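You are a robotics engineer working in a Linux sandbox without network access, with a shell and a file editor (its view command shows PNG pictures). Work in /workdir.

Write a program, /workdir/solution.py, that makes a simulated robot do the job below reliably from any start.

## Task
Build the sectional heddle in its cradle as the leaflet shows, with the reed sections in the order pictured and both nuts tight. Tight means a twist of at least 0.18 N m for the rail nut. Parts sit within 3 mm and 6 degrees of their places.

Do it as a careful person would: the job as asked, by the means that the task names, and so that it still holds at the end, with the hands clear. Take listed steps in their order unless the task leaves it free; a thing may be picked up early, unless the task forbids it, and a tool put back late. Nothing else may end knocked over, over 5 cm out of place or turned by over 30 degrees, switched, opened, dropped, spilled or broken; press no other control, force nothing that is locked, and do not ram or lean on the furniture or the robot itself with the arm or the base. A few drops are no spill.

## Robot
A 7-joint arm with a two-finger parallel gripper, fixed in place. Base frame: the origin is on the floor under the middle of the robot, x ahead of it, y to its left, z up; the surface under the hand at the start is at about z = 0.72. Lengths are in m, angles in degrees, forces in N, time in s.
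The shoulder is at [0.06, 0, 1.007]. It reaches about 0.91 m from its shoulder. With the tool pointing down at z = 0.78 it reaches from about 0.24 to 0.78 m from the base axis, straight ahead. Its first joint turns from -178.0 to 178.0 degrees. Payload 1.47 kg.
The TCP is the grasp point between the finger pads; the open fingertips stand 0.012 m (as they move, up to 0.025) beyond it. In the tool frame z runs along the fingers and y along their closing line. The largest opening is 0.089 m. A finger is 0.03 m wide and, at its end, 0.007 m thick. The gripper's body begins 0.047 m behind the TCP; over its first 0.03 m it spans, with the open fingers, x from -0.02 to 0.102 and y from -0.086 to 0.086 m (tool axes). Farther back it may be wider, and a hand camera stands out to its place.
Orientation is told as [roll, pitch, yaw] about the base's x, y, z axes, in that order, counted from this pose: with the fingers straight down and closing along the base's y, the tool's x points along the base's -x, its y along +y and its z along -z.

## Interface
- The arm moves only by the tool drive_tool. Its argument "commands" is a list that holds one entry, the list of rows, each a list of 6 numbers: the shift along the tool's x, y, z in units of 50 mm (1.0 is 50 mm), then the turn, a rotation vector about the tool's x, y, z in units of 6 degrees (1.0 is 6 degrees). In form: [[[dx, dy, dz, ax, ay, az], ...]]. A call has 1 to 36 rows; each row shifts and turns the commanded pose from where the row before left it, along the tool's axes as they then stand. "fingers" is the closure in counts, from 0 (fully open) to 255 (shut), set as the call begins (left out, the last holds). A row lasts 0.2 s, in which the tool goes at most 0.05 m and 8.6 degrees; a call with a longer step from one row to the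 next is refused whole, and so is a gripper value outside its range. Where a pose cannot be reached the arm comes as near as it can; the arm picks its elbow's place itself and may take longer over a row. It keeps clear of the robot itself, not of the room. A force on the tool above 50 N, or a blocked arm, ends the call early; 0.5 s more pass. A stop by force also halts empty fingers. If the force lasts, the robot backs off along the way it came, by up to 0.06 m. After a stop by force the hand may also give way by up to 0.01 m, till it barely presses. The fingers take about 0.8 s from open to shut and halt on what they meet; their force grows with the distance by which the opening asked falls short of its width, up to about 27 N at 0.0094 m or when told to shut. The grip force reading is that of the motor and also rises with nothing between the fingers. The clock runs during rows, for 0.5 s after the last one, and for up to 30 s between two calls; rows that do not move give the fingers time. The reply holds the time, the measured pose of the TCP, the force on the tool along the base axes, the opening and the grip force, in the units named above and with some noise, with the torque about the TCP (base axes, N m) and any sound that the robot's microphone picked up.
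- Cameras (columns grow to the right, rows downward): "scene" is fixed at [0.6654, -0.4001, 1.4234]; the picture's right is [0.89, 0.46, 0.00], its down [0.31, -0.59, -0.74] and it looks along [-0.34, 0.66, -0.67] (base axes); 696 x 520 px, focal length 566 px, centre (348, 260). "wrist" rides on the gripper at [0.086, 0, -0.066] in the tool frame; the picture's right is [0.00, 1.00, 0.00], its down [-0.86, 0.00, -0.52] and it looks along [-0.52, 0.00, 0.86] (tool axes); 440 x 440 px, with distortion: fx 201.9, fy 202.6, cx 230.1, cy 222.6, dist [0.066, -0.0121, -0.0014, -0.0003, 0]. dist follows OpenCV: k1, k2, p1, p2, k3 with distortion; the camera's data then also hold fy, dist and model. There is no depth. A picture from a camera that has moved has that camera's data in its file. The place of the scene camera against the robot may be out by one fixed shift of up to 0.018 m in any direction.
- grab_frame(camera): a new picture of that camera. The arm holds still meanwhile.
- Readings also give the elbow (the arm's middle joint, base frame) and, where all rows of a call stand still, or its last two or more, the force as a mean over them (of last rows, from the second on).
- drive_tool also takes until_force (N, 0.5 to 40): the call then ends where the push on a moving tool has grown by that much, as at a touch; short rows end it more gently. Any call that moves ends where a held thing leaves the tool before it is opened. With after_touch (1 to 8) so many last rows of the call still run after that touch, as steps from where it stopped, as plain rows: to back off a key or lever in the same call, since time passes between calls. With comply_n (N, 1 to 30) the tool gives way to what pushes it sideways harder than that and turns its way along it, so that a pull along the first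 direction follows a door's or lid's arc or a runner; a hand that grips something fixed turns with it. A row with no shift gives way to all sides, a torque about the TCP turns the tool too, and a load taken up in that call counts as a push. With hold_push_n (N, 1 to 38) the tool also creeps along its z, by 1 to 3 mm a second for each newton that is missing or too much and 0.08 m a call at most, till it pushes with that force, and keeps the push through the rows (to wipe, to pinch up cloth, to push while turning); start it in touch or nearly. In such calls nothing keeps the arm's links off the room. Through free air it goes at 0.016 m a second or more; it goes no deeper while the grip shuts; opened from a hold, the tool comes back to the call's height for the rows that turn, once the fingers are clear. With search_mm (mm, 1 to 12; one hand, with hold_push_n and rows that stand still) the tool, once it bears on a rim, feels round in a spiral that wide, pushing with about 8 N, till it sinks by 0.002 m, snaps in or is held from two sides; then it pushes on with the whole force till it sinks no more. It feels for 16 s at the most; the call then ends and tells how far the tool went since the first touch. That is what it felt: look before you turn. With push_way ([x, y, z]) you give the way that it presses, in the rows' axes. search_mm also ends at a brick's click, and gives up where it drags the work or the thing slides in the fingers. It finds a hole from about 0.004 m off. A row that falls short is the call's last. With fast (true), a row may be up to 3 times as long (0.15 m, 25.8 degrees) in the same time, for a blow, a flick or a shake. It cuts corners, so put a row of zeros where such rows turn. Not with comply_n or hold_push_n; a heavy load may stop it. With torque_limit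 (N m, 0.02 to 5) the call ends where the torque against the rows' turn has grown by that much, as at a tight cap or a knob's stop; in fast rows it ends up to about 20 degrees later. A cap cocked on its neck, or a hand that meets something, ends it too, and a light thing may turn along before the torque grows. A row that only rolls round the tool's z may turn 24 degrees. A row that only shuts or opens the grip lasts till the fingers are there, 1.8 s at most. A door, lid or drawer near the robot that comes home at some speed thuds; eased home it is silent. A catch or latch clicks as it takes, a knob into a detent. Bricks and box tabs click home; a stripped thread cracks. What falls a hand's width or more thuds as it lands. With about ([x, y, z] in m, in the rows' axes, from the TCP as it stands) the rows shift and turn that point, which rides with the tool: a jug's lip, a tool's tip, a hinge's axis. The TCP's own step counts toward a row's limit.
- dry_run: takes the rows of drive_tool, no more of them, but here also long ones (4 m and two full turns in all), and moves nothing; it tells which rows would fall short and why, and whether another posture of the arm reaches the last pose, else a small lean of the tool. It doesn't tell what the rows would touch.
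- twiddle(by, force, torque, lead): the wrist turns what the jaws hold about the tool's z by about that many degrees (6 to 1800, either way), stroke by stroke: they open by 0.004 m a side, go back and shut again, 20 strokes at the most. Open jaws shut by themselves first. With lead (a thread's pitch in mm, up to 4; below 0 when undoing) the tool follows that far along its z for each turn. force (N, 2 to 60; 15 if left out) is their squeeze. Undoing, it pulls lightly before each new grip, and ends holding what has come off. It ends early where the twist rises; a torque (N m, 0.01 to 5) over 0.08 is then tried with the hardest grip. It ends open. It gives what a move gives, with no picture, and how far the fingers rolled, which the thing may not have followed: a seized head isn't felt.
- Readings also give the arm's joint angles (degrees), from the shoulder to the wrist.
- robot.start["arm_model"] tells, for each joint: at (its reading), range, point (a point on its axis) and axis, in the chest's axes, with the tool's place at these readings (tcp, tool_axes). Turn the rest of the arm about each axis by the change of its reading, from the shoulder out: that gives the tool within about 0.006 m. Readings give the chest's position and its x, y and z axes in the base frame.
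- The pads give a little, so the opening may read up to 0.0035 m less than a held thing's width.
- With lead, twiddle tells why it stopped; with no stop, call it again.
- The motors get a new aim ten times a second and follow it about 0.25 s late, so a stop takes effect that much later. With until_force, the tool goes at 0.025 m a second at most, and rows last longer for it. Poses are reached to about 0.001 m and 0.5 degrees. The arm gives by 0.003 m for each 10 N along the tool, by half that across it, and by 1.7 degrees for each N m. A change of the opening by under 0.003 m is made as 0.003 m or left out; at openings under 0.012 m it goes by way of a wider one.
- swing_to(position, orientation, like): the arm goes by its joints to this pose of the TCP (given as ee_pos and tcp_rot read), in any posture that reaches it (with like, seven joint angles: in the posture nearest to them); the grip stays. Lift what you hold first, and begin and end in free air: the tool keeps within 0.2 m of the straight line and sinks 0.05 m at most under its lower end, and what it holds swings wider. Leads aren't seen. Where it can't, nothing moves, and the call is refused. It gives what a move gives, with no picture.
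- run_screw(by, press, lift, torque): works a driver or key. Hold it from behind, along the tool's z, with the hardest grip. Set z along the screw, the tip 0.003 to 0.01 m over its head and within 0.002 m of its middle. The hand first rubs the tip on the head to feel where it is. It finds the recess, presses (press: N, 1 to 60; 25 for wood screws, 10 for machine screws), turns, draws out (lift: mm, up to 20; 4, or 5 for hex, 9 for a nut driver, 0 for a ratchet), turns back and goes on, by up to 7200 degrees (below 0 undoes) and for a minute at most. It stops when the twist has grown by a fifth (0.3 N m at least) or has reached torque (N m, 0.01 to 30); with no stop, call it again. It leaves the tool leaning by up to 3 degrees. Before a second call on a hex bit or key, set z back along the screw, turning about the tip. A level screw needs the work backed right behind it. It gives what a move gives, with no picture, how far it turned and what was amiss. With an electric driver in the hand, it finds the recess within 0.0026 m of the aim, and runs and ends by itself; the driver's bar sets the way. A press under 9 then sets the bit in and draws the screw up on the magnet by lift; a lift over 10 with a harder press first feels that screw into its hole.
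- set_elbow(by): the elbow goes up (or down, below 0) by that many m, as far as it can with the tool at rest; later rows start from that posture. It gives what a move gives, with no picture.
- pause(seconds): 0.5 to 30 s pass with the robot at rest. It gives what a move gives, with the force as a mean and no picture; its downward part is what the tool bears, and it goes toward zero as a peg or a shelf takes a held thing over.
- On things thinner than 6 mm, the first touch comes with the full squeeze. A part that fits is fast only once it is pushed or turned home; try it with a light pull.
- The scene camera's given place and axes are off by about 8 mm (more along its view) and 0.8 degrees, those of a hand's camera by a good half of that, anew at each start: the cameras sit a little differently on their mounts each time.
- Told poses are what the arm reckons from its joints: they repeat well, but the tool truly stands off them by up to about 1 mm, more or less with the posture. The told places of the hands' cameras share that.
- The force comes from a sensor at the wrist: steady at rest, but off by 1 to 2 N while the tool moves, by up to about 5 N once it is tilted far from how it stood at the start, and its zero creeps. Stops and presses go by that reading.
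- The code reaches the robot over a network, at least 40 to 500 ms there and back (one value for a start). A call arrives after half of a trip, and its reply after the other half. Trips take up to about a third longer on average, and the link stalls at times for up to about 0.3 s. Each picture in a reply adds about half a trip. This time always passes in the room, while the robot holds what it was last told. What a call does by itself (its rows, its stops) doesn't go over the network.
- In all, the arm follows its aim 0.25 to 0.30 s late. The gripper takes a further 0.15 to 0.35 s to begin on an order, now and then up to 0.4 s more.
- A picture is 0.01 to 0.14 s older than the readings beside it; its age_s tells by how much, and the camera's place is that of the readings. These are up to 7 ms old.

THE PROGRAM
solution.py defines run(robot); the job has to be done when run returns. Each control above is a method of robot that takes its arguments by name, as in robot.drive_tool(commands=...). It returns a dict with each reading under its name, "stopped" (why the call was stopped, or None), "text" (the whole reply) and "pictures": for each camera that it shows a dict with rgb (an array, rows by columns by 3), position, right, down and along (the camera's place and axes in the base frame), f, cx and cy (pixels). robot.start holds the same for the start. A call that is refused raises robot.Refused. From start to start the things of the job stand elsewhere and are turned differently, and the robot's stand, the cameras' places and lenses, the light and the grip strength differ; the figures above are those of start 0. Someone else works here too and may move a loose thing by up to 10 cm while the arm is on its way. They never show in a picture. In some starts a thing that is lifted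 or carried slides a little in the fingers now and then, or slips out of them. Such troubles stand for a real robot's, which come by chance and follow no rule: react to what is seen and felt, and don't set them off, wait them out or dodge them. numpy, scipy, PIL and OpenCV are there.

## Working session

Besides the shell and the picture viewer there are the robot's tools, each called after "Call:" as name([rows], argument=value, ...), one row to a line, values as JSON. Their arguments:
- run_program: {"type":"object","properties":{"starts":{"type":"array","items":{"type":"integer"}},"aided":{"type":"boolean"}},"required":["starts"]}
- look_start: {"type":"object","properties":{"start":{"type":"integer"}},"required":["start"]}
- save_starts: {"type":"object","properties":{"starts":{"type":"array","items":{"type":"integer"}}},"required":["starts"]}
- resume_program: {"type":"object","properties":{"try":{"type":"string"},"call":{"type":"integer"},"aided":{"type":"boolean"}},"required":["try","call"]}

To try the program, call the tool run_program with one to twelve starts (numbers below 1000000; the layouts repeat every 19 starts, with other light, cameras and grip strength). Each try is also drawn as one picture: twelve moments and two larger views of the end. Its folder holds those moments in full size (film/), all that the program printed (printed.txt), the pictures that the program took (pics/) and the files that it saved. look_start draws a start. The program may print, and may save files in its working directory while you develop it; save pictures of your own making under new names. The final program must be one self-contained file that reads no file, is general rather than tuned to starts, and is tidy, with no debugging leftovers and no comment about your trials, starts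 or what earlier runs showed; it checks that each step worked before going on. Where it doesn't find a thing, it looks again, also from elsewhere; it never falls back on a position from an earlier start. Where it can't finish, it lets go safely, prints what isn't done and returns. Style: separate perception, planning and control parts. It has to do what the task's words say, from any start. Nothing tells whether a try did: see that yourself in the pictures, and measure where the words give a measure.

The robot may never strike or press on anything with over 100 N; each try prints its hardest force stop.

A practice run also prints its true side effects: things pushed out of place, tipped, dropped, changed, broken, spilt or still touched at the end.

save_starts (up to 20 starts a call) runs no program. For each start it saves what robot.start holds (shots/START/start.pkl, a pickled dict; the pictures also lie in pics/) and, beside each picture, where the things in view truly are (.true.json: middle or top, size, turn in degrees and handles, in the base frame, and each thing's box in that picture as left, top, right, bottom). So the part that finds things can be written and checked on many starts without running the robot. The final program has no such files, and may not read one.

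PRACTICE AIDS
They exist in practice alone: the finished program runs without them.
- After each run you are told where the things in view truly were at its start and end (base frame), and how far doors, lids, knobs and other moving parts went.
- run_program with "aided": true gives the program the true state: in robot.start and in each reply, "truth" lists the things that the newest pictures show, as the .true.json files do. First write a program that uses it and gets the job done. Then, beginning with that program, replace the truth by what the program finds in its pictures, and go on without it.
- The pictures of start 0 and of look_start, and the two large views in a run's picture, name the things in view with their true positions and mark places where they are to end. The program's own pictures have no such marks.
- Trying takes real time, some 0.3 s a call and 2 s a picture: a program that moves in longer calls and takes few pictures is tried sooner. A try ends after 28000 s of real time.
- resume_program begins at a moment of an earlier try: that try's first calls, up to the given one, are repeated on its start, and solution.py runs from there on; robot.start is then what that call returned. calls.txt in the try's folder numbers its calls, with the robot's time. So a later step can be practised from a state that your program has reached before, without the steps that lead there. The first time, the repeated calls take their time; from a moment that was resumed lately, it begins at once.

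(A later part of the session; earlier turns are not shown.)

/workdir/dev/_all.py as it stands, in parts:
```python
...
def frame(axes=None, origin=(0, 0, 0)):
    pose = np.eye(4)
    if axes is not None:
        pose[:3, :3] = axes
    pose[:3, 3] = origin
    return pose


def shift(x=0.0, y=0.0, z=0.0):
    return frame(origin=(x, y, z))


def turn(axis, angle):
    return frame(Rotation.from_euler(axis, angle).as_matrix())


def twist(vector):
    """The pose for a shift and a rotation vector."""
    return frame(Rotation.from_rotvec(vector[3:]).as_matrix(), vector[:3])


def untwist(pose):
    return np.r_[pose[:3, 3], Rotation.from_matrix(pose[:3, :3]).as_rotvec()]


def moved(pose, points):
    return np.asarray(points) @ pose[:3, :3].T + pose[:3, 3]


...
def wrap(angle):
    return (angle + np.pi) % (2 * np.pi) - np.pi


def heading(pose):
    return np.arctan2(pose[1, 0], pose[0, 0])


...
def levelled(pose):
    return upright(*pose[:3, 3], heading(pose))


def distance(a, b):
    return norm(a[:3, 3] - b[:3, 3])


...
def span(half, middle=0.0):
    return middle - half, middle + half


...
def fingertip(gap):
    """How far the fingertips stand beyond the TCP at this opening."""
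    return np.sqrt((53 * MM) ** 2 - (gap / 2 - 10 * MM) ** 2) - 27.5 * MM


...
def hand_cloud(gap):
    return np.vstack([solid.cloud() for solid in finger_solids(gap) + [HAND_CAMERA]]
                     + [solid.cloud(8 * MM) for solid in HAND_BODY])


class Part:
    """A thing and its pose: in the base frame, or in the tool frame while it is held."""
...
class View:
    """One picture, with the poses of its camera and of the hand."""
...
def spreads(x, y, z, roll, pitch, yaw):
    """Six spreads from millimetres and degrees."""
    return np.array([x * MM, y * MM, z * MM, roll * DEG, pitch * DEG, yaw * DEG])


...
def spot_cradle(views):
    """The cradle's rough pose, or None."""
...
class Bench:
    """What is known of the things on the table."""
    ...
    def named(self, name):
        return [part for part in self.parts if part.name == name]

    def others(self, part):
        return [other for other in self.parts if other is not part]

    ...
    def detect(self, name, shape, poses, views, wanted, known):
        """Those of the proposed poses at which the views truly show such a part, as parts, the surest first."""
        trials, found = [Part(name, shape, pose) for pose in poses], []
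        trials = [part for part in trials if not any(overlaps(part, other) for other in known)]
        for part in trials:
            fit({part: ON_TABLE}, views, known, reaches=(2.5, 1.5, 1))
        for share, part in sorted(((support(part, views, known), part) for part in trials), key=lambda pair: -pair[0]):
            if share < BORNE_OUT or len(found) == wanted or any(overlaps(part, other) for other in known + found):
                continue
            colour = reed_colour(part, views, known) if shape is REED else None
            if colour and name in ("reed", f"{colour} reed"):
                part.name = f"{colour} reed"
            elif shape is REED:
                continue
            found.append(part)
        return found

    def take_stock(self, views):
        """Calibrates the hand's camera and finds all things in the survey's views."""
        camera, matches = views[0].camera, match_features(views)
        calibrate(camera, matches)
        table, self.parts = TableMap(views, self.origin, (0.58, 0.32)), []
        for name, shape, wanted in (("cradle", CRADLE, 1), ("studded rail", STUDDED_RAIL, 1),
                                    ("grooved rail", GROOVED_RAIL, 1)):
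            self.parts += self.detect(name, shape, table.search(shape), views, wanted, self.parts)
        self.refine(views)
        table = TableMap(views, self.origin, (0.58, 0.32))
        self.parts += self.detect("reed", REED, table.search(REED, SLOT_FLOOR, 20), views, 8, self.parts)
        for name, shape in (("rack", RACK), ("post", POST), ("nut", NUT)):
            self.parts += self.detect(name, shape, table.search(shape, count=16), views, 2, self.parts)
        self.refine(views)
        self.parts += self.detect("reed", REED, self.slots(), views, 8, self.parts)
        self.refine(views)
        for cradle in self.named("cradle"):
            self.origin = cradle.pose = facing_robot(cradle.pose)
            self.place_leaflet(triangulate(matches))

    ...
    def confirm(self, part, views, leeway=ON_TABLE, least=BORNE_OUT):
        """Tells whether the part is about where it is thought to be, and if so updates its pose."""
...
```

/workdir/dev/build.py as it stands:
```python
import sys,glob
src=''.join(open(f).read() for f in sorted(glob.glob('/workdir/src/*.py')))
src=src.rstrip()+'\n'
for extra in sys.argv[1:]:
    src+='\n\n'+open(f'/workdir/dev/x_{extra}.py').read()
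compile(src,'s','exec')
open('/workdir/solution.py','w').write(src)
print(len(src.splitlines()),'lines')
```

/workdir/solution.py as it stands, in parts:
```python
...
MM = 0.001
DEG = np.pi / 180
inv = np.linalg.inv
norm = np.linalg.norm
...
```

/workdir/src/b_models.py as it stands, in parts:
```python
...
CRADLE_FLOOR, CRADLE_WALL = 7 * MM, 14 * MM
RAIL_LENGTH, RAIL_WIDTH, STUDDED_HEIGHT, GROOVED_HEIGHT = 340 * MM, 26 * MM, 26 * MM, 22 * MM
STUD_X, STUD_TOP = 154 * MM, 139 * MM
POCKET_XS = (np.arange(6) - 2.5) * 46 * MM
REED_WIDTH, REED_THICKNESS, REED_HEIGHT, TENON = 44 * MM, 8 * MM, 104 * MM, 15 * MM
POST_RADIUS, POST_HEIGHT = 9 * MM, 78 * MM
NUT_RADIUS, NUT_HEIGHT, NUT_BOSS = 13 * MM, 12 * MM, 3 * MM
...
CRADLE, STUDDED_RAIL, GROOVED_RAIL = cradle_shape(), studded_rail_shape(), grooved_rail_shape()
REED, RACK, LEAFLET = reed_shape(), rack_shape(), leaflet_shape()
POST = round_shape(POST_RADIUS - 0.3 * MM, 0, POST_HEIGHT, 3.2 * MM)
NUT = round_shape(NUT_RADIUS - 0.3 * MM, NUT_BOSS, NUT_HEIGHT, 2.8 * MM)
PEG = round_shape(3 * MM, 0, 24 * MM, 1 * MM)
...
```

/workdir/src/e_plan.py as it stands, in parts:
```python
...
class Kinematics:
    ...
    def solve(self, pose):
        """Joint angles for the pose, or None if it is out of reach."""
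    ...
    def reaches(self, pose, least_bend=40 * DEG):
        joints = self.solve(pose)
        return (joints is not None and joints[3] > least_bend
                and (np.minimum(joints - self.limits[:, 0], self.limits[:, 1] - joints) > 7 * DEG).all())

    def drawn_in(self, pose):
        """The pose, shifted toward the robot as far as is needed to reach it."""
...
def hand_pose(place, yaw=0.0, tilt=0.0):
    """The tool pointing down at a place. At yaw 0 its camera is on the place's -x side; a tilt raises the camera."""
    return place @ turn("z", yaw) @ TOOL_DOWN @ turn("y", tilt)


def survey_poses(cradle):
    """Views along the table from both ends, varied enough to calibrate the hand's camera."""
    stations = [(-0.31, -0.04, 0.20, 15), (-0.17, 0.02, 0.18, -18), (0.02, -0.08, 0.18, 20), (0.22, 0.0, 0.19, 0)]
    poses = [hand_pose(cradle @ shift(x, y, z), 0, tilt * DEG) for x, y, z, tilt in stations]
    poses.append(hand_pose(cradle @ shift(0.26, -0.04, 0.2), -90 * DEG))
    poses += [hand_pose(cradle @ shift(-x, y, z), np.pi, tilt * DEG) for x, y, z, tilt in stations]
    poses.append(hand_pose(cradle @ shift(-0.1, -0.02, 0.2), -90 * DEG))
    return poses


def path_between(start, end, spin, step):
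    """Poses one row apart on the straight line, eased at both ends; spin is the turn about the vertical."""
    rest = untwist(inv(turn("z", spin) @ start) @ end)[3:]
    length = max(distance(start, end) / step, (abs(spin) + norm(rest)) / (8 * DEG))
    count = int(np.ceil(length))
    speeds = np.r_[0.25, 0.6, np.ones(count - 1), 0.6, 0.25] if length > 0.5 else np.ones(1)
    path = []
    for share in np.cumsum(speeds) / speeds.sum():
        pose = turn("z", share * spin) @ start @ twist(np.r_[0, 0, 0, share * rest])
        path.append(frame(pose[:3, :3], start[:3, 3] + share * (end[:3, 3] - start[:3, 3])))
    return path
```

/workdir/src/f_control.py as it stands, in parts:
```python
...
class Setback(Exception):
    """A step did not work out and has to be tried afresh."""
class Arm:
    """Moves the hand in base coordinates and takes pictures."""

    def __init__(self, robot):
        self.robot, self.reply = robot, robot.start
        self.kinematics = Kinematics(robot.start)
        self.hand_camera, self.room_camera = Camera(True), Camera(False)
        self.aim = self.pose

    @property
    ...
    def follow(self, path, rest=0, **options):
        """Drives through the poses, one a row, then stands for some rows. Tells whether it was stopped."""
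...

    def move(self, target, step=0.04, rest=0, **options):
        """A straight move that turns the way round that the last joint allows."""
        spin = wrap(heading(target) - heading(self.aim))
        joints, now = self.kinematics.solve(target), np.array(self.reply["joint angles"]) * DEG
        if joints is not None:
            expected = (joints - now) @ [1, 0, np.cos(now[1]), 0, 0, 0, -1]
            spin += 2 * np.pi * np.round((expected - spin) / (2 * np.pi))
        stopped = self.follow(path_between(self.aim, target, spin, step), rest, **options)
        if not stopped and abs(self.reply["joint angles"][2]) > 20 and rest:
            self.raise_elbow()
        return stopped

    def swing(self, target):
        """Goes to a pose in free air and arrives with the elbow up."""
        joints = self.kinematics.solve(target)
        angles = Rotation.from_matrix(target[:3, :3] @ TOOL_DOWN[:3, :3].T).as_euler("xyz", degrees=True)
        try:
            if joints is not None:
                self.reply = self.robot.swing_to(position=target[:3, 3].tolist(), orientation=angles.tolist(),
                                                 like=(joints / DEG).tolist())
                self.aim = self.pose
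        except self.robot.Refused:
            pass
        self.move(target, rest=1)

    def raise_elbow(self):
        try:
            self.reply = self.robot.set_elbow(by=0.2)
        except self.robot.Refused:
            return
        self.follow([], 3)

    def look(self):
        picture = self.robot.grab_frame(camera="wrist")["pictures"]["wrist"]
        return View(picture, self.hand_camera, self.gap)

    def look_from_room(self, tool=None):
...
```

```bash
cd /workdir; python3 - <<'EOF'
s=open('src/e_plan.py').read()
a=s.index('def survey_poses')
s=s[:a]+'''def survey_poses(cradle):
    """Views along the table from both ends, varied enough to calibrate the hand's camera."""
    stations = [(-0.31, -0.04, 0.20, 0, 15), (-0.17, 0.02, 0.18, 0, -18), (-0.06, 0.06, 0.23, 0, 22),
                (0.06, 0.06, 0.23, 0, 22), (0.05, -0.09, 0.18, 0, 15), (0.22, 0.0, 0.19, 0, 0),
                (0.26, -0.04, 0.21, -90, 0), (0.31, -0.04, 0.20, 180, 15), (0.17, 0.02, 0.18, 180, -18),
                (-0.02, -0.08, 0.18, 180, 20), (-0.22, 0.0, 0.19, 180, 0), (-0.22, -0.04, 0.21, -90, 0)]
    return [hand_pose(cradle @ shift(x, y, z), yaw * DEG, tilt * DEG) for x, y, z, yaw, tilt in stations]


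def poses_along(start, end, spin, shares):
    """Poses at these shares of the straight way; spin is the turn about the vertical."""
    rest = untwist(inv(turn("z", spin) @ start) @ end)[3:]
    return [frame((turn("z", share * spin) @ start @ twist(np.r_[0, 0, 0, share * rest]))[:3, :3],
                  start[:3, 3] + share * (end[:3, 3] - start[:3, 3])) for share in shares]


def row_shares(start, end, spin, step):
    """The share of the way that is done after each row, eased at both ends."""
    rest = untwist(inv(turn("z", spin) @ start) @ end)[3:]
    length = max(distance(start, end) / step, (abs(spin) + norm(rest)) / (8 * DEG))
    speeds = np.r_[0.25, 0.6, np.ones(int(np.ceil(length)) - 1), 0.6, 0.25] if length > 0.5 else np.ones(1)
    return np.cumsum(speeds) / speeds.sum()


def line(start, end, step, spin=0.0):
    return poses_along(start, end, spin, row_shares(start, end, spin, step))


class Terrain:
    """How high the things stand over each spot of the table."""

    CELL, HALF = 2 * MM, np.array([0.7, 0.45])

    def __init__(self, origin, parts):
        self.table, self.to_table = origin[2, 3], inv(levelled(origin))
        self.heights, self.grown = np.zeros((2 * self.HALF[::-1] / self.CELL).astype(int), np.float32), {}
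        bodies = [moved(part.pose, solid.corners) for part in parts for solid in part.shape.solids]
        for corners in sorted(bodies, key=lambda corners: corners[:, 2].max()):
            cv2.fillConvexPoly(self.heights, cv2.convexHull(self.cells(corners)), corners[:, 2].max())

    def cells(self, points):
        cells = ((moved(self.to_table, points)[:, :2] + self.HALF) / self.CELL).round()
        return np.clip(cells, 0, np.array(self.heights.shape[::-1]) - 1).astype(np.int32)

    def overlap(self, points, margin):
        """How far the points have to rise to keep the margin from all things."""
        if margin not in self.grown:
            size = 2 * round(margin / self.CELL) + 1
            self.grown[margin] = cv2.dilate(self.heights, cv2.getStructuringElement(cv2.MORPH_ELLIPSE, (size, size)))
        columns, rows = self.cells(points).T
        return (self.grown[margin][rows, columns] + margin - points[:, 2]).max()

    def room(self, points):
        """The margin that the points keep, in coarse steps."""
        for margin in np.array([14, 8, 4, 2]) * MM:
            if self.overlap(points, margin) < 0:
                return margin
        return 0.0

    def route(self, start, end, spin, cloud, step):
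        """Rows that rise from the start, cross over all things and finish at or above the end."""
        shares = np.r_[0, row_shares(start, end, spin, step)]
        fine = np.interp(np.arange(3 * len(shares) - 2) / 3, np.arange(len(shares)), shares)
        needs = []
        for pose in poses_along(start, end, spin, fine):
            points = moved(pose, cloud)
            needs.append(pose[2, 3] + max(0, self.overlap(points, 14 * MM), self.table + 20 * MM - points[:, 2].min()))
        rows = np.arange(len(shares))
        needs = (np.array(needs) - np.maximum(np.abs(rows[:, None] - np.arange(len(fine)) / 3) - 0.7, 0) * step).max(1)
        heights = np.minimum(np.maximum.accumulate(needs), np.maximum.accumulate(needs[::-1])[::-1])
        poses = [shift(z=z - pose[2, 3]) @ pose for z, pose in zip(heights, poses_along(start, end, spin, shares))]
        return line(start, poses[0], step) + poses[1:]


class Grip:
    """A way to hold a part: the tool's pose in the part's frame, and how much the choice is disliked."""

    def __init__(self, pads, depth, width, yaw, tilt, cost=0.0):
        self.tool = hand_pose(shift(*pads), yaw, tilt) @ shift(z=depth - fingertip(width))
        self.width, self.opening, self.tilt = width, round(width + 14 * MM, 3), tilt
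        self.cost = cost + abs(tilt) / (5 * DEG) + (tilt < 0)


def grips_for(shape):
    ends, around = (0, np.pi), np.arange(24) * 15 * DEG
    tilts = np.array([0, 8, 14, 20, 26, 32, -10, -20]) * DEG
    if shape is REED:
        return [Grip((0, 0, 93 * MM), 9 * MM, REED_THICKNESS, yaw, tilt) for yaw in ends for tilt in tilts]
    if shape is STUDDED_RAIL:
        return [Grip((x, 0, 16 * MM), 10 * MM, RAIL_WIDTH, yaw, 0, abs(x) / (20 * MM))
                for yaw in ends for x in np.array([0, -20, 20, -40, 40, -60, 60]) * MM]
    if shape is GROOVED_RAIL:
        return [Grip((-np.cos(yaw) * x, 0, 12 * MM), 8 * MM, RAIL_WIDTH, yaw, 0, cost)
                for yaw in ends for x, cost in ((62 * MM, 0), (80 * MM, 2), (30 * MM, 4), (0, 4))]
    if shape is POST:
        return [Grip((0, 0, 64 * MM), 12 * MM, 2 * POST_RADIUS, yaw, tilt) for yaw in around for tilt in tilts]
    return [Grip((0, 0, 7.5 * MM + 15 * MM * np.sin(abs(tilt))), 5.5 * MM, 2 * NUT_RADIUS, yaw, tilt)
            for yaw in around for tilt in tilts[:3]]


class Planner:
    """Chooses grips that are clear of all things and within reach, both where a part is and where it goes."""

    def __init__(self, kinematics, bench):
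        self.kinematics, self.bench = kinematics, bench

    def terrain(self, without=None, extra=()):
        parts = [part for part in self.bench.others(without) if not part.held]
        return Terrain(self.bench.origin, [*parts, *extra])

    def within_reach(self, pose, rise):
        return self.kinematics.reaches(pose) and self.kinematics.reaches(shift(z=rise) @ pose, 30 * DEG)

    def choose(self, part, seats, hand, rise, straight=False, extra=()):
        """The best grip and the number of the seat that goes with it, or None.

        seats are (pose, cost) pairs; rise is how far over its seat the part has to be brought."""
        terrain, options = self.terrain(part, extra), []
        for grip in grips_for(part.shape):
            tool = part.pose @ grip.tool
            room = terrain.room(moved(tool, hand_cloud(grip.opening)))
            if room and not (straight and grip.tilt):
                cost = grip.cost + 12 * MM / room + abs(wrap(heading(tool) - heading(hand))) / np.pi
                options.append((cost, grip, tool))
        best = None
        for cost, grip, tool in sorted(options, key=lambda option: option[0]):
            if (best and cost >= best[0]) or not self.within_reach(tool, 45 * MM):
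                continue
            for number, (seat, dislike) in enumerate(seats(grip)):
                there = seat @ grip.tool
                total = cost + dislike + abs(wrap(heading(there) - heading(tool))) / np.pi
                if ((not best or total < best[0]) and terrain.room(moved(there, hand_cloud(grip.opening)))
                        and self.within_reach(there, rise)):
                    best = total, grip, seat
        return best and best[1:]


'''
s=s.replace('''and (np.minimum(joints - self.limits[:, 0], self.limits[:, 1] - joints) > 7 * DEG).all())''','''and (np.minimum(joints - self.limits[:, 0], self.limits[:, 1] - joints) > 15 * DEG).all())''')
open('src/e_plan.py','w').write(s)

s=open('src/f_control.py').read()
a=s.index('    def move(self');b=s.index('    def swing(')
s=s[:a]+'''    def spin_to(self, target):
        """The turn about the vertical that leads to the target, the way round that the last joint allows."""
        spin = wrap(heading(target) - heading(self.aim))
        joints, now = self.kinematics.solve(target), np.array(self.reply["joint angles"]) * DEG
        if joints is not None:
            expected = (joints - now) @ [1, 0, np.cos(now[1]), 0, 0, 0, -1]
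            spin += 2 * np.pi * np.round((expected - spin) / (2 * np.pi))
        return spin

    def move(self, target, step=0.03, rest=0, **options):
        return self.follow(line(self.aim, target, step, self.spin_to(target)), rest, **options)

    def rise(self, height, rest=0, **options):
        return self.move(shift(z=height) @ self.aim, 0.015, rest, **options)

    def feel(self, target, force, **options):
        """A slow straight move that ends at a touch. Tells whether it did."""
        count = max(1, int(np.ceil(distance(self.aim, target) / (5 * MM))))
        path = poses_along(self.aim, target, 0.0, np.arange(1, count + 1) / count)
        return self.follow(path, until_force=force, **options)

    def open(self, gap):
        counts = np.interp(gap / MM, [0, 18.8, 29.6, 36.8, 54, 71.6, 88.8], [255, 200, 170, 150, 100, 50, 0])
        self.follow([], 3, fingers=int(round(counts)))

    def close(self):
        self.follow([], 5, fingers=255)

'''+s[b:]
a=s.index('    def raise_elbow');b=s.index('    def look(')
s=s[:a]+s[b:]
s=s.replace('''        picture = self.robot.grab_frame(camera="wrist")["pictures"]["wrist"]
        return View(picture, self.hand_camera, self.gap)
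''','''        """A picture from the hand. The moves that follow are reckoned from the pose that it tells."""
        view = View(self.robot.grab_frame(camera="wrist")["pictures"]["wrist"], self.hand_camera, self.gap)
        self.aim = view.tool
        return view
''')
open('src/f_control.py','w').write(s)
EOF
cat > src/g_job.py <<'EOF'
# ======================================================================================
# The job
# ======================================================================================

REED_ORDER = ("blue", "white", "yellow", "yellow", "white", "blue")
NUT_TORQUE, THREAD_PITCH = 0.26, 1.0


class Seat:
    """Where a part belongs: its pose on a base part, and from what height it is guided there."""

    def __init__(self, name, base, pose, guided):
        self.name, self.base, self.on_base, self.guided = name, base, pose, guided
        self.part = None

    @property
    def pose(self):
        return self.base.pose @ self.on_base


class Builder:
    def __init__(self, robot):
        self.arm = Arm(robot)
        self.bench = self.planner = self.held = None
        self.seats = []

    def travel(self, target, rest=4):
        arm = self.arm
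        cloud = hand_cloud(round(arm.gap + 1 * MM, 3))
        if self.held:
            cloud = np.vstack([cloud, moved(self.held.pose, self.held.shape.cloud)])
        path = self.planner.terrain().route(arm.aim, target, arm.spin_to(target), cloud, 0.025 if self.held else 0.033)
        if arm.follow(path, rest):
            raise Setback("the move was stopped: " + arm.reply["stopped"])

    def survey(self):
        arm = self.arm
        cradle = spot_cradle([View(arm.robot.start["pictures"]["scene"], arm.room_camera, arm.gap, arm.pose)])
        poses = [arm.kinematics.drawn_in(pose) for pose in survey_poses(cradle)]
        arm.rise(max(0, 1.08 - arm.aim[2, 3]))
        arm.swing(arm.kinematics.drawn_in(shift(z=1.08 - poses[0][2, 3]) @ poses[0]))
        views = []
        for pose in poses:
            arm.move(pose, 0.04, rest=5)
            views.append(arm.look())
        self.bench = Bench(cradle)
        self.bench.take_stock(views)
        self.planner = Planner(arm.kinematics, self.bench)
        print(untwist(arm.hand_camera.error) / spreads(1, 1, 1, 1, 1, 1))  # DEV
        for part in self.bench.parts: print("  ", part.name, (untwist(inv(self.bench.origin) @ part.pose) / spreads(1, 1, 1, 1, 1, 1))[[0, 1, 2, 5]].round(1), np.round(getattr(part, "lab", 0)))  # DEV

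    def pick(self, part, grip):
        arm, bench = self.arm, self.bench
        arm.open(grip.opening)
        self.travel(shift(z=45 * MM) @ part.pose @ grip.tool)
        if not bench.confirm(part, [arm.look()]):
            raise Setback("not there")
        arm.move(shift(z=35 * MM) @ part.pose @ grip.tool, 0.01)
        if arm.feel(part.pose @ grip.tool, 6):
            raise Setback("bump")
        view = arm.look()
        bench.confirm(part, [view], NEARLY_KNOWN)
        print("   at grip", untwist(inv(part.pose @ grip.tool) @ view.tool) / spreads(1, 1, 1, 1, 1, 1))
        arm.move(part.pose @ grip.tool)
        arm.close()
        print("   closed", arm.gap, arm.force)
        if part.shape is POST:
            bench.parts.append(Part("peg", PEG, part.pose))
        part.pose, part.held, self.held = inv(grip.tool), True, part
        arm.rise(30 * MM, 3)
        print("   lifted", arm.gap, arm.force, arm.reply["ft_torque"])
        bench.confirm(part, [arm.look()], IN_FINGERS)

    def follow_base(self):
        for seat in self.seats:
            if seat.part and seat.part.shape is not STUDDED_RAIL:
                seat.part.pose = seat.pose

    def aim_at(self, seat, turned, offset):
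        arm, bench, part = self.arm, self.bench, self.held
        for attempt in range(4):
            view = arm.look()
            bench.confirm(seat.base, [view], NEARLY_KNOWN)
            self.follow_base()
            bench.confirm(part, [view], IN_FINGERS)
            goal = seat.pose @ offset @ turned @ inv(part.pose)
            miss = untwist(inv(seat.pose @ offset @ turned) @ view.tool @ part.pose)
            print("   miss", miss / spreads(1, 1, 1, 1, 1, 1))
            if norm(miss[:2]) < 0.5 * MM and norm(miss[3:]) < 0.3 * DEG:
                break
            arm.move(goal, 0.01, rest=3)

    def install(self, part, seat):
        arm, bench = self.arm, self.bench
        print(seat.name, arm.reply["time"], len(REC.log))

        def turns(grip):
            if part.shape.is_round:
                return [(seat.pose @ turn("z", yaw - heading(grip.tool)), 0) for yaw in (0, np.pi)]
            if part.shape is REED:
                return [(seat.pose @ turn("z", yaw), 3 * ((turn("z", yaw) @ grip.tool)[0, 0] > 0)) for yaw in (0, np.pi)]
            return [(seat.pose @ turn("z", yaw), 0) for yaw in (0, np.pi)]

        grip, pose = self.planner.choose(part, turns, arm.aim, seat.guided + 20 * MM, straight=part.shape is NUT)
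        turned = inv(seat.pose) @ pose
        print("   grip", round(heading(inv(bench.origin) @ part.pose @ grip.tool) / DEG), grip.tilt / DEG, grip.tool[:3, 3] / MM)
        self.pick(part, grip)
        aside = shift(x=-4 * MM) if part.shape is REED else np.eye(4)
        hover = shift(z=seat.guided + 6 * MM)
        self.travel(seat.pose @ aside @ hover @ turned @ inv(part.pose))
        height = (inv(seat.pose) @ arm.aim @ part.pose)[2, 3]
        if height > seat.guided + 25 * MM:
            self.aim_at(seat, turned, aside @ shift(z=height))
        arm.feel(seat.pose @ aside @ hover @ turned @ inv(part.pose), 5)
        if part.shape is REED:
            arm.move(seat.pose @ hover @ turned @ inv(part.pose), 0.01, rest=3)
        self.aim_at(seat, turned, hover)
        for force in (5, 12) if part.shape is not NUT else (4,):
            arm.feel(shift(z=-(inv(seat.pose) @ arm.aim @ part.pose)[2, 3] - 7 * MM) @ arm.aim, force)
            print("   felt", force, untwist(inv(seat.pose @ turned) @ arm.pose @ part.pose) / spreads(1, 1, 1, 1, 1, 1), arm.force, arm.reply["ft_torque"])
        view = arm.look()
        bench.confirm(part, [view], IN_FINGERS)
        print("   seated", untwist(inv(seat.pose @ turned) @ view.tool @ part.pose) / spreads(1, 1, 1, 1, 1, 1))
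        if part.shape is NUT:
            for k in range(5):
                arm.reply = arm.robot.twiddle(by=1800, force=15, torque=NUT_TORQUE, lead=THREAD_PITCH)
                print(arm.reply["text"], untwist(inv(seat.pose @ turned) @ arm.pose @ part.pose) / spreads(1, 1, 1, 1, 1, 1))
                arm.aim = arm.pose
                arm.look()
                if arm.reply["stopped"]:
                    break
        arm.open(grip.opening)
        part.pose, part.held, self.held, seat.part = seat.pose, False, None, part
        arm.rise(45 * MM, 3)
        bench.confirm(part, [arm.look()], spreads(2, 2, 2, 2, 2, 1))

    def build(self):
        self.survey()
        bench = self.bench
        cradle, rail = bench.named("cradle")[0], bench.named("studded rail")[0]
        self.seats = [Seat("studded rail", cradle, shift(z=CRADLE_FLOOR), CRADLE_WALL)]
        self.seats += [Seat(f"{colour} reed", rail, shift(x, 0, STUDDED_HEIGHT - TENON), TENON)
                       for colour, x in zip(REED_ORDER, POCKET_XS)][::-1]
        top = STUDDED_HEIGHT + POST_HEIGHT
        self.seats += [Seat("post", rail, shift(x, 0, STUDDED_HEIGHT), STUD_TOP - STUDDED_HEIGHT) for x in span(STUD_X)]
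        self.seats.append(Seat("grooved rail", rail, shift(z=top), STUD_TOP - top))
        self.seats += [Seat("nut", rail, shift(x, 0, top + GROOVED_HEIGHT), STUD_TOP - top - GROOVED_HEIGHT) for x in span(STUD_X)]
        for seat in self.seats:
            free = [part for part in bench.named(seat.name) if all(other.part is not part for other in self.seats)]
            self.install(min(free, key=lambda part: distance(part.pose, seat.pose)), seat)


def run(robot):
    Builder(robot).build()
EOF
python3 dev/build.py rec
```

```text
1280 lines
```

Call:
run_program(starts=[3])

```text
start 3: the program ran to its end; ended at 471 s after 296 calls; force stops 0; side effects: none; picture: runs/008_start3/film.png
truly, at the start (base frame, m): studded rail middle [0.539, 0.079, 0.789], turned -87.0 degrees; blue reed section middle [0.475, 0.385, 0.775], turned -90.0 degrees; white reed section middle [0.55, -0.145, 0.775], turned -90.0 degrees; yellow reed section middle [0.325, 0.385, 0.775], turned -90.0 degrees; yellow reed section middle [0.4, -0.145, 0.775], turned -90.0 degrees; white reed section middle [0.55, 0.385, 0.775], turned -90.0 degrees; blue reed section middle [0.325, -0.145, 0.775], turned -90.0 degrees; end post middle [0.49, 0.49, 0.759], turned -90.0 degrees; end post middle [0.49, -0.25, 0.759], turned -90.0 degrees; grooved rail middle [0.36, 0.074, 0.731], turned -96.0 degrees; rail nut middle [0.579, 0.464, 0.726], turned -127.0 degrees; rail nut middle [0.389, -0.227, 0.726], turned 135.0 degrees; red reed section middle [0.475, -0.145, 0.775], turned -90.0 degrees; heddle cradle middle [0.46, 0.12, 0.73], turned -90.0 degrees; sectional heddle leaflet middle [0.704, 0.12, 0.853], turned -90.0 degrees
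truly, at the end (base frame, m): studded rail middle [0.46, 0.12, 0.797], turned -90.0 degrees; blue reed section middle [0.42, 0.247, 0.757], turned -93.0 degrees; white reed section middle [0.46, 0.052, 0.791], turned -90.0 degrees; yellow reed section middle [0.421, 0.207, 0.745], turned -85.0 degrees; yellow reed section middle [0.46, 0.098, 0.791], turned -90.0 degrees; white reed section middle [0.417, 0.12, 0.73], turned 1.0 degrees; blue reed section middle [0.46, 0.006, 0.791], turned 90.0 degrees; end post middle [0.46, 0.275, 0.804], turned -104.0 degrees; end post middle [0.537, 0.088, 0.729], turned -39.0 degrees; grooved rail middle [0.351, 0.075, 0.731], turned -93.0 degrees; rail nut middle [0.579, 0.464, 0.726], turned -127.0 degrees; rail nut middle [0.389, -0.227, 0.726], turned 135.0 degrees; heddle cradle middle [0.46, 0.12, 0.73], turned -90.0 degrees; red reed section middle [0.4, 0.385, 0.775], turned -90.0 degrees; sectional heddle leaflet middle [0.704, 0.12, 0.853], turned -90.0 degrees
irm post 0.78 [ 0.58 -0.13 -0.37  0.01  0.   -0.01]
   confirm post 0.83 [-0.21  0.12  0.06 -0.   -0.   -0.  ]
   at grip [ 0.05 -0.13  0.59 -0.2   0.29  0.26]
   closed 0.0179 [ 0.3 -1.4  0.3]
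   lifted 0.0179 [ 0.2 -0.8  0.3] [0.12, 0.01, 0.0]
   confirm post 0.91 [ 1.32 -0.23 -1.87 -0.07  1.69 -0.  ]
   confirm studded rail 0.94 [-0.19 -0.61  0.09 -0.   -0.    0.17]
   confirm post 0.96 [-0.25  0.2   0.26  0.07 -0.08 -0.  ]
   miss [-0.06  1.2  -0.68  0.06 -0.14 -0.2 ]
   confirm studded rail 0.9 [-0.35  0.01  0.09 -0.01 -0.    0.12]
   confirm post 0.91 [ 0.06  0.01 -0.14  0.02  0.09 -0.  ]
   miss [-0.12 -0.48  0.05  0.13 -0.03 -0.34]
   confirm studded rail 0.94 [-0.62 -0.15  0.07 -0.   -0.   -0.01]
   confirm post 0.89 [-0.4   0.05  0.24  0.05  0.07 -0.  ]
   miss [0.93 0.2  0.04 0.17 0.04 0.17]
   confirm studded rail 0.95 [-0.5  -0.23  0.07 -0.01 -0.    0.03]
   confirm post 0.9 [ 0.17  0.   -0.08  0.01 -0.05 -0.  ]
   miss [ 0.16  0.51 -0.15  0.17  0.01  0.14]
   [288] drive_tool stopped: stopped in row 4: the force on the tool changed by as much as was asked; the commanded pose now lies on the row's line, as far along as the tool got F=[0.2, -1.7, 1.2]
   felt 5 [ -0.58   0.1  107.05  -0.26  -0.34  -0.41] [ 0.2 -1.7  1.2] [0.21, 0.03, 0.01]
   [289] drive_tool stopped: stopped in row 3: the force on the tool changed by as much as was asked; the commanded pose now lies on the row's line, as far along as the tool got F=[0.5, -1.1, 0.7]
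   felt 12 [ -1.78   3.4  106.53   0.24  -0.04  -0.3 ] [ 0.5 -1.1  0.7] [0.16, 0.06, -0.01]
   confirm post 0.49 [ 0.56 -0.14  0.32  0.   -1.69  0.  ]
   seated [ -0.43   2.99 106.76   0.29  -1.67  -0.22]
   confirm post 0.11 [-1.17  0.7  -0.36 -0.79 -1.61 -0.01]
grooved rail 464.2 294
   grip 174 0.0 [62.    0.   29.42]
   confirm grooved rail 0.26 [ 0.07  0.16 -0.14 -0.   -0.01 -0.09]
Traceback (most recent call last):
  File "solution.py", line 1277, in run
    try: _run(rec)
         ~~~~^^^^^
  File "solution.py", line 1255, in run
    Builder(robot).build()
    ~~~~~~~~~~~~~~~~~~~~^^
  File "solution.py", line 1251, in build
    self.install(min(free, key=lambda part: distance(part.pose, seat.pose)), seat)
    ~~~~~~~~~~~~^^^^^^^^^^^^^^^^^^^^^^^^^^^^^^^^^^^^^^^^^^^^^^^^^^^^^^^^^^^^^^^^^^
  File "solution.py", line 1208, in install
    self.pick(part, grip)
    ~~~~~~~~~^^^^^^^^^^^^
  File "solution.py", line 1158, in pick
    raise Setback("not there")
<run_path>.Setback: not there

cpu 20.577821186 calls 297
```

```bash
cd /workdir; sed 's/stopped in row \([0-9]*\): the force on the tool changed by as much as was asked; the commanded pose now lies on the row.s line, as far along as the tool got/TOUCH row \1/; s/  */ /g' runs/008_start3/printed.txt | head -190
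```

```text
[-2.26 0.95 -3.1 -0.01 0.32 0.19]
 cradle [ 0. -0. -0. 0.] 0
 studded rail [41.3 78.5 -0.9 2.8] 0
 grooved rail [ 45.3 -99.9 -0.3 173.9] 0
 red reed [264.7 14.8 2.3 0.2] [59. 43. 36.]
 white reed [-265.1 89.7 1.7 0.2] [80. 1. 5.]
 yellow reed [-265.2 -134.9 2.4 -0.6] [84. 5. 72.]
 blue reed [ 264.5 -135. 3.9 0.5] [ 73. -1. -32.]
 red reed [-264.6 -60.1 1.7 -0.3] [52. 54. 38.]
 rack [-265.3 -22.4 -1.4 -0. ] 0
 rack [265. -22.3 -0.2 180. ] 0
 post [-370.2 29.8 -1.4 0.6] 0
 post [370.3 29.7 -0.8 0.6] 0
 nut [-344.5 118.6 -1.5 0.6] 0
 nut [346.5 -70.9 0.3 0.6] 0
 white reed [ 265. 89.7 2.8 -179.8] [75. 10. 20.]
 blue reed [-265. 15. 1.5 -0. ] [ 55. 5. -33.]
 yellow reed [ 264.9 -60.2 2.6 -179.8] [77. 6. 50.]
 leaflet [ 0. 145. -0. 0.] 0
studded rail 55.9 28
 grip 3 0.0 [ 0. 0. 31.42]
 confirm studded rail 0.92 [ 0.14 -0.15 0.46 0. -0.02 0.02]
 confirm studded rail 0.91 [ 0.22 0.1 -0.21 0. 0.02 -0.03]
 at grip [-0.37 -0.05 0.22 0.18 -0.23 -0.22]
 closed 0.0258 [-0.4 0.2 0.3]
 lifted 0.0258 [-0.6 0.1 -1.9] [-0.02, -0.06, 0.0]
 confirm studded rail 0.87 [-0.38 0.14 -0.74 0.06 0.05 0.04]
 confirm cradle 0.86 [-0.07 0.05 0.12 -0. -0.01 0. ]
 confirm studded rail 0.88 [ 0.02 0. 0.03 0.06 -0.03 0.01]
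 miss [ 0.35 -0.07 -0.38 -0.01 -0.04 0.24]
 [41] drive_tool stopped: TOUCH row 6 F=[-0.5, -0.2, -2.4]
 felt 5 [-0.72 0.11 -0.03 -0.01 0.03 0.18] [-0.5 -0.2 -2.4] [0.01, -0.11, -0.02]
 [42] drive_tool stopped: TOUCH row 2 F=[-1.0, 0.2, -0.5]
 felt 12 [-0.66 0.51 -0.34 -0.01 -0.07 0.18] [-1. 0.2 -0.5] [-0.22, 0.0, -0.15]
 confirm studded rail 0.87 [ 0. 0.08 0.24 0.01 -0.01 -0.1 ]
 seated [ 0.02 0.15 0.23 0. -0.06 0.08]
 confirm studded rail 0.89 [ 0.25 0.11 0.5 0.01 -0.21 0.06]
blue reed 100.2 47
 grip 0 0.0 [ 0. 0. 109.16]
 confirm blue reed 0.73 [ 1.71 -0.13 0.01 0.01 0. -0.35]
 confirm blue reed 0.62 [-0.25 0.1 -0.05 -0.01 0. -0.34]
 at grip [ 0.47 -0.03 0.26 0. 0.05 -0.34]
 closed 0.008 [-0.6 -0.3 -0.1]
 lifted 0.008 [-0.5 -0.5 -0.6] [0.07, -0.07, 0.0]
 confirm blue reed 0.63 [ 0.4 -0.03 -0.15 -0.02 -0.59 0.2 ]
 confirm studded rail 0.99 [-0.31 0.16 0.08 -0. -0. 0.02]
 confirm blue reed 0.57 [-1.05 -0.19 -0.89 -0.2 0.14 -0.37]
 miss [-1.17 -1.21 -0.36 -0.64 -0.18 -0.76]
 confirm studded rail 0.95 [ 0.24 -0.17 0.09 0. -0. 0.02]
 confirm blue reed 0.54 [-0.02 -0.02 -0.01 -0.03 0.03 -0.13]
 miss [-0.47 -0.22 0.09 -0.03 0.21 -0.18]
 confirm studded rail 0.95 [-0.12 0.07 0.06 0. -0. -0.05]
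 confirm blue reed 0.53 [ 0.17 0.02 0.03 -0. -0.07 -0.04]
 miss [ 0.14 0.12 -0.16 0.12 -0.08 0.23]
 confirm studded rail 0.98 [-0.22 -0.04 0.04 -0. -0. 0.05]
 confirm blue reed 0.56 [ 0.6 0.06 0.52 0.02 -0.2 -0.01]
 miss [-0.2 1.1 1.14 0.12 -0.28 0.17]
 confirm studded rail 1.0 [ 0.2 0.06 0.05 -0. -0. 0.02]
 confirm blue reed 0.55 [0.11 0.14 0.2 0.07 0.02 0.06]
 miss [-0.2 -0.01 0.15 -0.08 0.17 -0.28]
 confirm studded rail 0.99 [-0.11 -0.01 0.1 -0. -0. -0.04]
 confirm blue reed 0.55 [-0.4 -0.11 -1.33 -0.05 -0.31 -0.01]
 miss [ 0.22 0.26 -1.16 0.14 -0.58 0.25]
 confirm studded rail 0.99 [ 0.11 -0.06 0.1 -0. -0. 0.03]
 confirm blue reed 0.58 [0.24 0.11 0.57 0.09 0.08 0.09]
 miss [ 0.66 -0.49 0.06 -0.02 -0.07 -0.19]
 [73] drive_tool stopped: TOUCH row 6 F=[-0.3, -0.4, 0.1]
 felt 5 [ 1.17 -0.93 -1.4 -0.2 0.06 0.21] [-0.3 -0.4 0.1] [0.06, -0.08, 0.0]
 felt 12 [ 1.15 -1.53 -1.31 -0.1 -0.14 0.21] [-3.2 -0.9 10. ] [0.17, 0.16, -0.01]
 confirm blue reed 0.62 [ 3.04 1.04 1.27 0.65 -1.25 0.02]
 seated [ 3.39 -0.09 -0.18 0.58 -1.47 0.23]
 confirm blue reed 0.61 [-2.6 0.71 -0.28 0.38 1.47 0.56]
white reed 150.1 79
 grip -180 0.0 [ 0. 0. 109.16]
 confirm white reed 0.63 [ 0.58 -0.14 0.17 -0. 0. -0.02]
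 confirm white reed 0.73 [ 0.14 0.24 -0.13 -0. 0. -0.02]
 at grip [ 0.2 -0.67 -0.03 -0.16 0.28 0.32]
 closed 0.008 [-0.5 -0.3 0.1]
 lifted 0.008 [-0.1 -0.5 -0.5] [0.07, -0.01, 0.01]
 confirm white reed 0.7 [ 0.91 -0.25 0.13 -0.25 -0.84 -0.02]
 confirm studded rail 0.97 [ 0.53 0.13 0.11 0. -0. -0.08]
 confirm white reed 0.68 [-0.25 0.12 -0.3 0.08 0.1 0.05]
 miss [ 0.91 -0.25 -0.05 0.05 -0.29 0.29]
 confirm studded rail 0.96 [ 0.07 -0.03 0.05 0. -0. -0.06]
 confirm white reed 0.7 [ 0.1 0.07 -0.19 0.07 -0.15 0. ]
 miss [ 0.25 -0.66 -0.27 -0.16 -0.03 -0.13]
 confirm studded rail 0.98 [ 0.03 0.01 0.06 0. -0. 0.14]
 confirm white reed 0.74 [-0.65 -0.13 0.67 -0.05 1.1 0.06]
 miss [-1.21 0.87 0.97 0.22 1.33 -0.21]
 confirm studded rail 0.93 [-0.09 -0.14 0.09 0. -0. -0.08]
 confirm white reed 0.69 [ 0.36 0.14 0.16 0.08 -0.1 0.06]
 miss [ 0.51 -0.25 -0.12 -0.02 -0.17 0.43]
 confirm studded rail 0.98 [ 0.04 0.14 0.04 -0. -0. 0.04]
 confirm white reed 0.64 [ 0.48 -0.06 0.24 -0.01 -0.16 0.11]
 miss [ 0.52 0.39 -0.78 -0.05 -0.3 0.01]
 confirm studded rail 0.94 [-0.04 -0.04 0.07 -0. -0. -0.06]
 confirm white reed 0.64 [ 0.17 -0.04 0.16 -0.05 -0. -0.06]
 miss [-0.26 -0.05 -0. 0.06 0.35 -0.01]
 confirm studded rail 0.94 [ 0.16 -0.21 0.02 0. -0. 0.06]
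 confirm white reed 0.64 [-0.14 0.11 -0.1 0.05 0.02 -0.12]
 miss [ 0.45 -0.38 -0.26 -0.05 -0.32 -0.19]
 confirm studded rail 0.97 [ 0.09 0.12 0.04 -0. -0. -0.04]
 confirm white reed 0.66 [ 0.08 -0.03 0.1 -0.03 0. -0.03]
 miss [-0.87 0.65 -0.13 0.07 0.33 -0.19]
 [108] drive_tool stopped: TOUCH row 6 F=[-0.2, 0.1, 0.6]
 felt 5 [ 2.6 -0.84 -0.78 0.01 -0.38 0.14] [-0.2 0.1 0.6] [0.08, -0.02, 0.01]
 [109] drive_tool stopped: TOUCH row 2 F=[-0.6, 0.0, 0.4]
 felt 12 [ 2.5 -0.34 -0.78 0.01 -0.38 0.14] [-0.6 0. 0.4] [0.16, -0.08, 0.01]
 confirm white reed 0.66 [-1.01 0.82 -0.35 0.47 0.33 -0.23]
 seated [ 0.84 0.63 -0.54 0.48 -0.12 -0.04]
 confirm white reed 0.68 [-1. -0.51 -1.79 -0.2 0.8 0.09]
yellow reed 199.2 114
 grip -180 0.0 [ 0. 0. 109.16]
 confirm yellow reed 0.7 [ 0.29 -0.15 0.15 -0.01 -0.01 0.03]
 confirm yellow reed 0.64 [-0.18 0.03 -0.03 -0.01 -0. -0.04]
 at grip [-0.2 0.04 0.24 0.05 0.05 -0.08]
 closed 0.008 [-0.2 -0.6 0. ]
 lifted 0.008 [-0.3 -0.2 -0.1] [0.02, -0.04, 0.01]
 confirm yellow reed 0.58 [ 1.84 0.39 0.58 0.21 -0.95 0.23]
 confirm studded rail 0.99 [-0. -0.29 0.04 0. -0. -0.12]
 confirm yellow reed 0.56 [-0.51 -0.19 0.33 -0.07 0.76 -0. ]
 miss [-1.03 -1.37 -0.32 -0.11 0.72 -0.01]
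 confirm studded rail 0.95 [-0.37 -0.06 0.1 0. -0. 0.05]
 confirm yellow reed 0.53 [-0.19 0.03 -0.21 -0.02 0.05 -0.08]
 miss [-0.47 0.52 -0.8 0.13 0.33 -0.15]
 confirm studded rail 1.0 [-0.03 -0.05 0.05 0. -0. -0.09]
 confirm yellow reed 0.56 [-0.04 0.04 0.08 0. 0.01 0.03]
 miss [ 0.15 -0.24 0.14 -0.27 0.08 -0.04]
 confirm studded rail 0.92 [ 0.07 0.07 0.01 0. -0. 0.12]
 confirm yellow reed 0.55 [ 0.74 -0.44 0.16 -0.25 -0.27 -0.01]
 miss [ 0.32 -1.25 0.24 -0.55 -0.19 -0.17]
 confirm studded rail 0.87 [ 0.11 -0.03 0.02 0. -0. -0.05]
 confirm yellow reed 0.54 [ 0.03 -0.1 -0.13 -0.1 -0.07 -0.17]
 miss [ 0.33 0.41 0.05 0.18 -0.08 -0.22]
 confirm studded rail 0.9 [ 0.23 0.13 0.07 0. -0. 0.01]
 confirm yellow reed 0.59 [-0.06 0.14 -0.03 0.07 -0.01 -0.07]
 miss [-0.15 0.09 -0.08 0.24 -0.11 0.21]
 confirm studded rail 0.93 [-0.07 -0.14 0.03 0. -0. 0. ]
 confirm yellow reed 0.56 [-0.02 0.07 0.01 0.02 0.01 -0.04]
 miss [-0.07 0.25 -0.19 -0.02 0.3 -0.35]
 [140] drive_tool stopped: TOUCH row 6 F=[-0.2, 0.8, 0.9]
 felt 5 [ 2.21 -1.48 -1.58 -0.31 -0.43 0.15] [-0.2 0.8 0.9] [0.1, -0.06, 0.0]
 felt 12 [ 2.71 -1.41 -1.78 -0.11 -0.43 0.05] [-3.1 0.2 10.6] [-0.06, 0.14, -0.05]
 confirm yellow reed 0.51 [-1.53 0.12 -0.08 0.13 0.7 0.11]
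 seated [-0.09 -1.23 -1.65 -0.03 0.22 0.17]
 confirm yellow reed 0.75 [-1.53 0.29 1.67 0.03 0.39 0.26]
yellow reed 245.3 146
 grip 179 0.0 [ 0. 0. 109.16]
 confirm yellow reed 0.67 [-0.72 -0.18 -0.03 0.01 0. 0.74]
 confirm yellow reed 0.78 [ 0.18 0.04 -0.17 -0.01 0. -0.16]
 at grip [0.24 0.31 0.46 0.23 0.12 0.32]
 closed 0.008 [ 0.1 -0.6 0.1]
 lifted 0.008 [ 0. -0.7 0.1] [0.1, 0.01, 0.01]
 confirm yellow reed 0.63 [-0.28 -0.04 0.6 0. 0.08 0.11]
 confirm studded rail 0.97 [-0.06 0.16 -0.01 -0. -0. -0.02]
 confirm yellow reed 0.46 [ 0.04 -0.14 -0.06 -0.07 -0.11 0.01]
 miss [ 0.26 0.83 -0.54 0.05 -0.26 0.38]
 confirm studded rail 0.97 [ 0.13 0.07 0.02 -0.01 -0. 0.05]
 confirm yellow reed 0.45 [ 0.13 -0.07 -0.07 -0.06 -0.04 0.09]
 miss [ 0.05 -0.55 0.6 -0.23 0.16 -0.18]
 confirm studded rail 0.97 [ 0.16 0.06 0.02 -0. 0. -0.03]
 confirm yellow reed 0.48 [ 0.17 -0.01 -0.15 -0.02 -0.01 0.1 ]
 miss [-0.79 0.85 -0.08 0.38 -0.03 -0.05]
 confirm studded rail 0.96 [-0. 0.19 0. -0. -0. 0.03]
 confirm yellow reed 0.48 [-0.03 -0.26 -0.02 -0.15 0.03 0.08]
 miss [ 0.35 -0.99 -0.18 -0.45 0.18 -0.02]
 confirm studded rail 0.9 [-0.33 -0.33 0.07 0. 0. -0.02]
 confirm yellow reed 0.52 [-0.37 0.27 0.37 0.16 0.01 0.01]
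 miss [0.07 1.61 1.34 0.4 0.01 0. ]
 confirm studded rail 0.91 [-0.01 0.21 0.06 0. 0. 0.04]
 confirm yellow reed 0.53 [ 0.01 -0.01 -0.13 0.01 0.11 0.02]
 miss [ 0.26 -0.17 -0.01 -0.01 -0.03 -0.01]
 [170] drive_tool stopped: TOUCH row 4 F=[-0.1, 0.1, 1.1]
 felt 5 [-0.82 -0.1 13.43 -0.09 -0.13 -0.05] [-0.1 0.1 1.1] [0.19, 0.03, 0.0]
 [171] drive_tool stopped: TOUCH row 3 F=[0.0, -0.4, 0.6]
 felt 12 [-0.83 0.8 13.73 -0.09 -0.23 -0.05] [ 0. -0.4 0.6] [0.23, -0.01, 0.0]
 confirm yellow reed 0.6 [ 0.3 -0.37 -0.22 -0.21 0.09 -0.16]
 seated [ 0.25 0.19 13.23 -0.25 -0.11 -0.21]
 confirm yellow reed 0.32 [-1. 0.7 1.46 0.58 0.52 -0.28]
white reed 289.9 176
 grip -180 0.0 [ 0. 0. 109.16]
 confirm white reed 0.7 [-0.5 -0.11 -0.01 0.01 0. 0.09]
 confirm white reed 0.72 [ 0.05 -0.18 -0.12 0.01 0. -0.12]
 at grip [-0.3 0.3 0.02 -0.12 -0.08 -0.29]
 closed 0.008 [-0.1 -0.6 0.7]
 lifted 0.008 [ 0.1 -0.9 0. ] [0.14, 0.01, -0.01]
 confirm white reed 0.74 [-1.38 -0.25 0.16 -0.13 0.42 -0. ]
 confirm studded rail 0.77 [-0.12 -0.18 0.1 -0. 0. 0.01]
 confirm white reed 0.58 [ 0.08 -0.13 1.07 -0.07 -0.91 0.25]
 miss [ 1.17 0.25 1.81 -0.49 -1.05 0.19]
```

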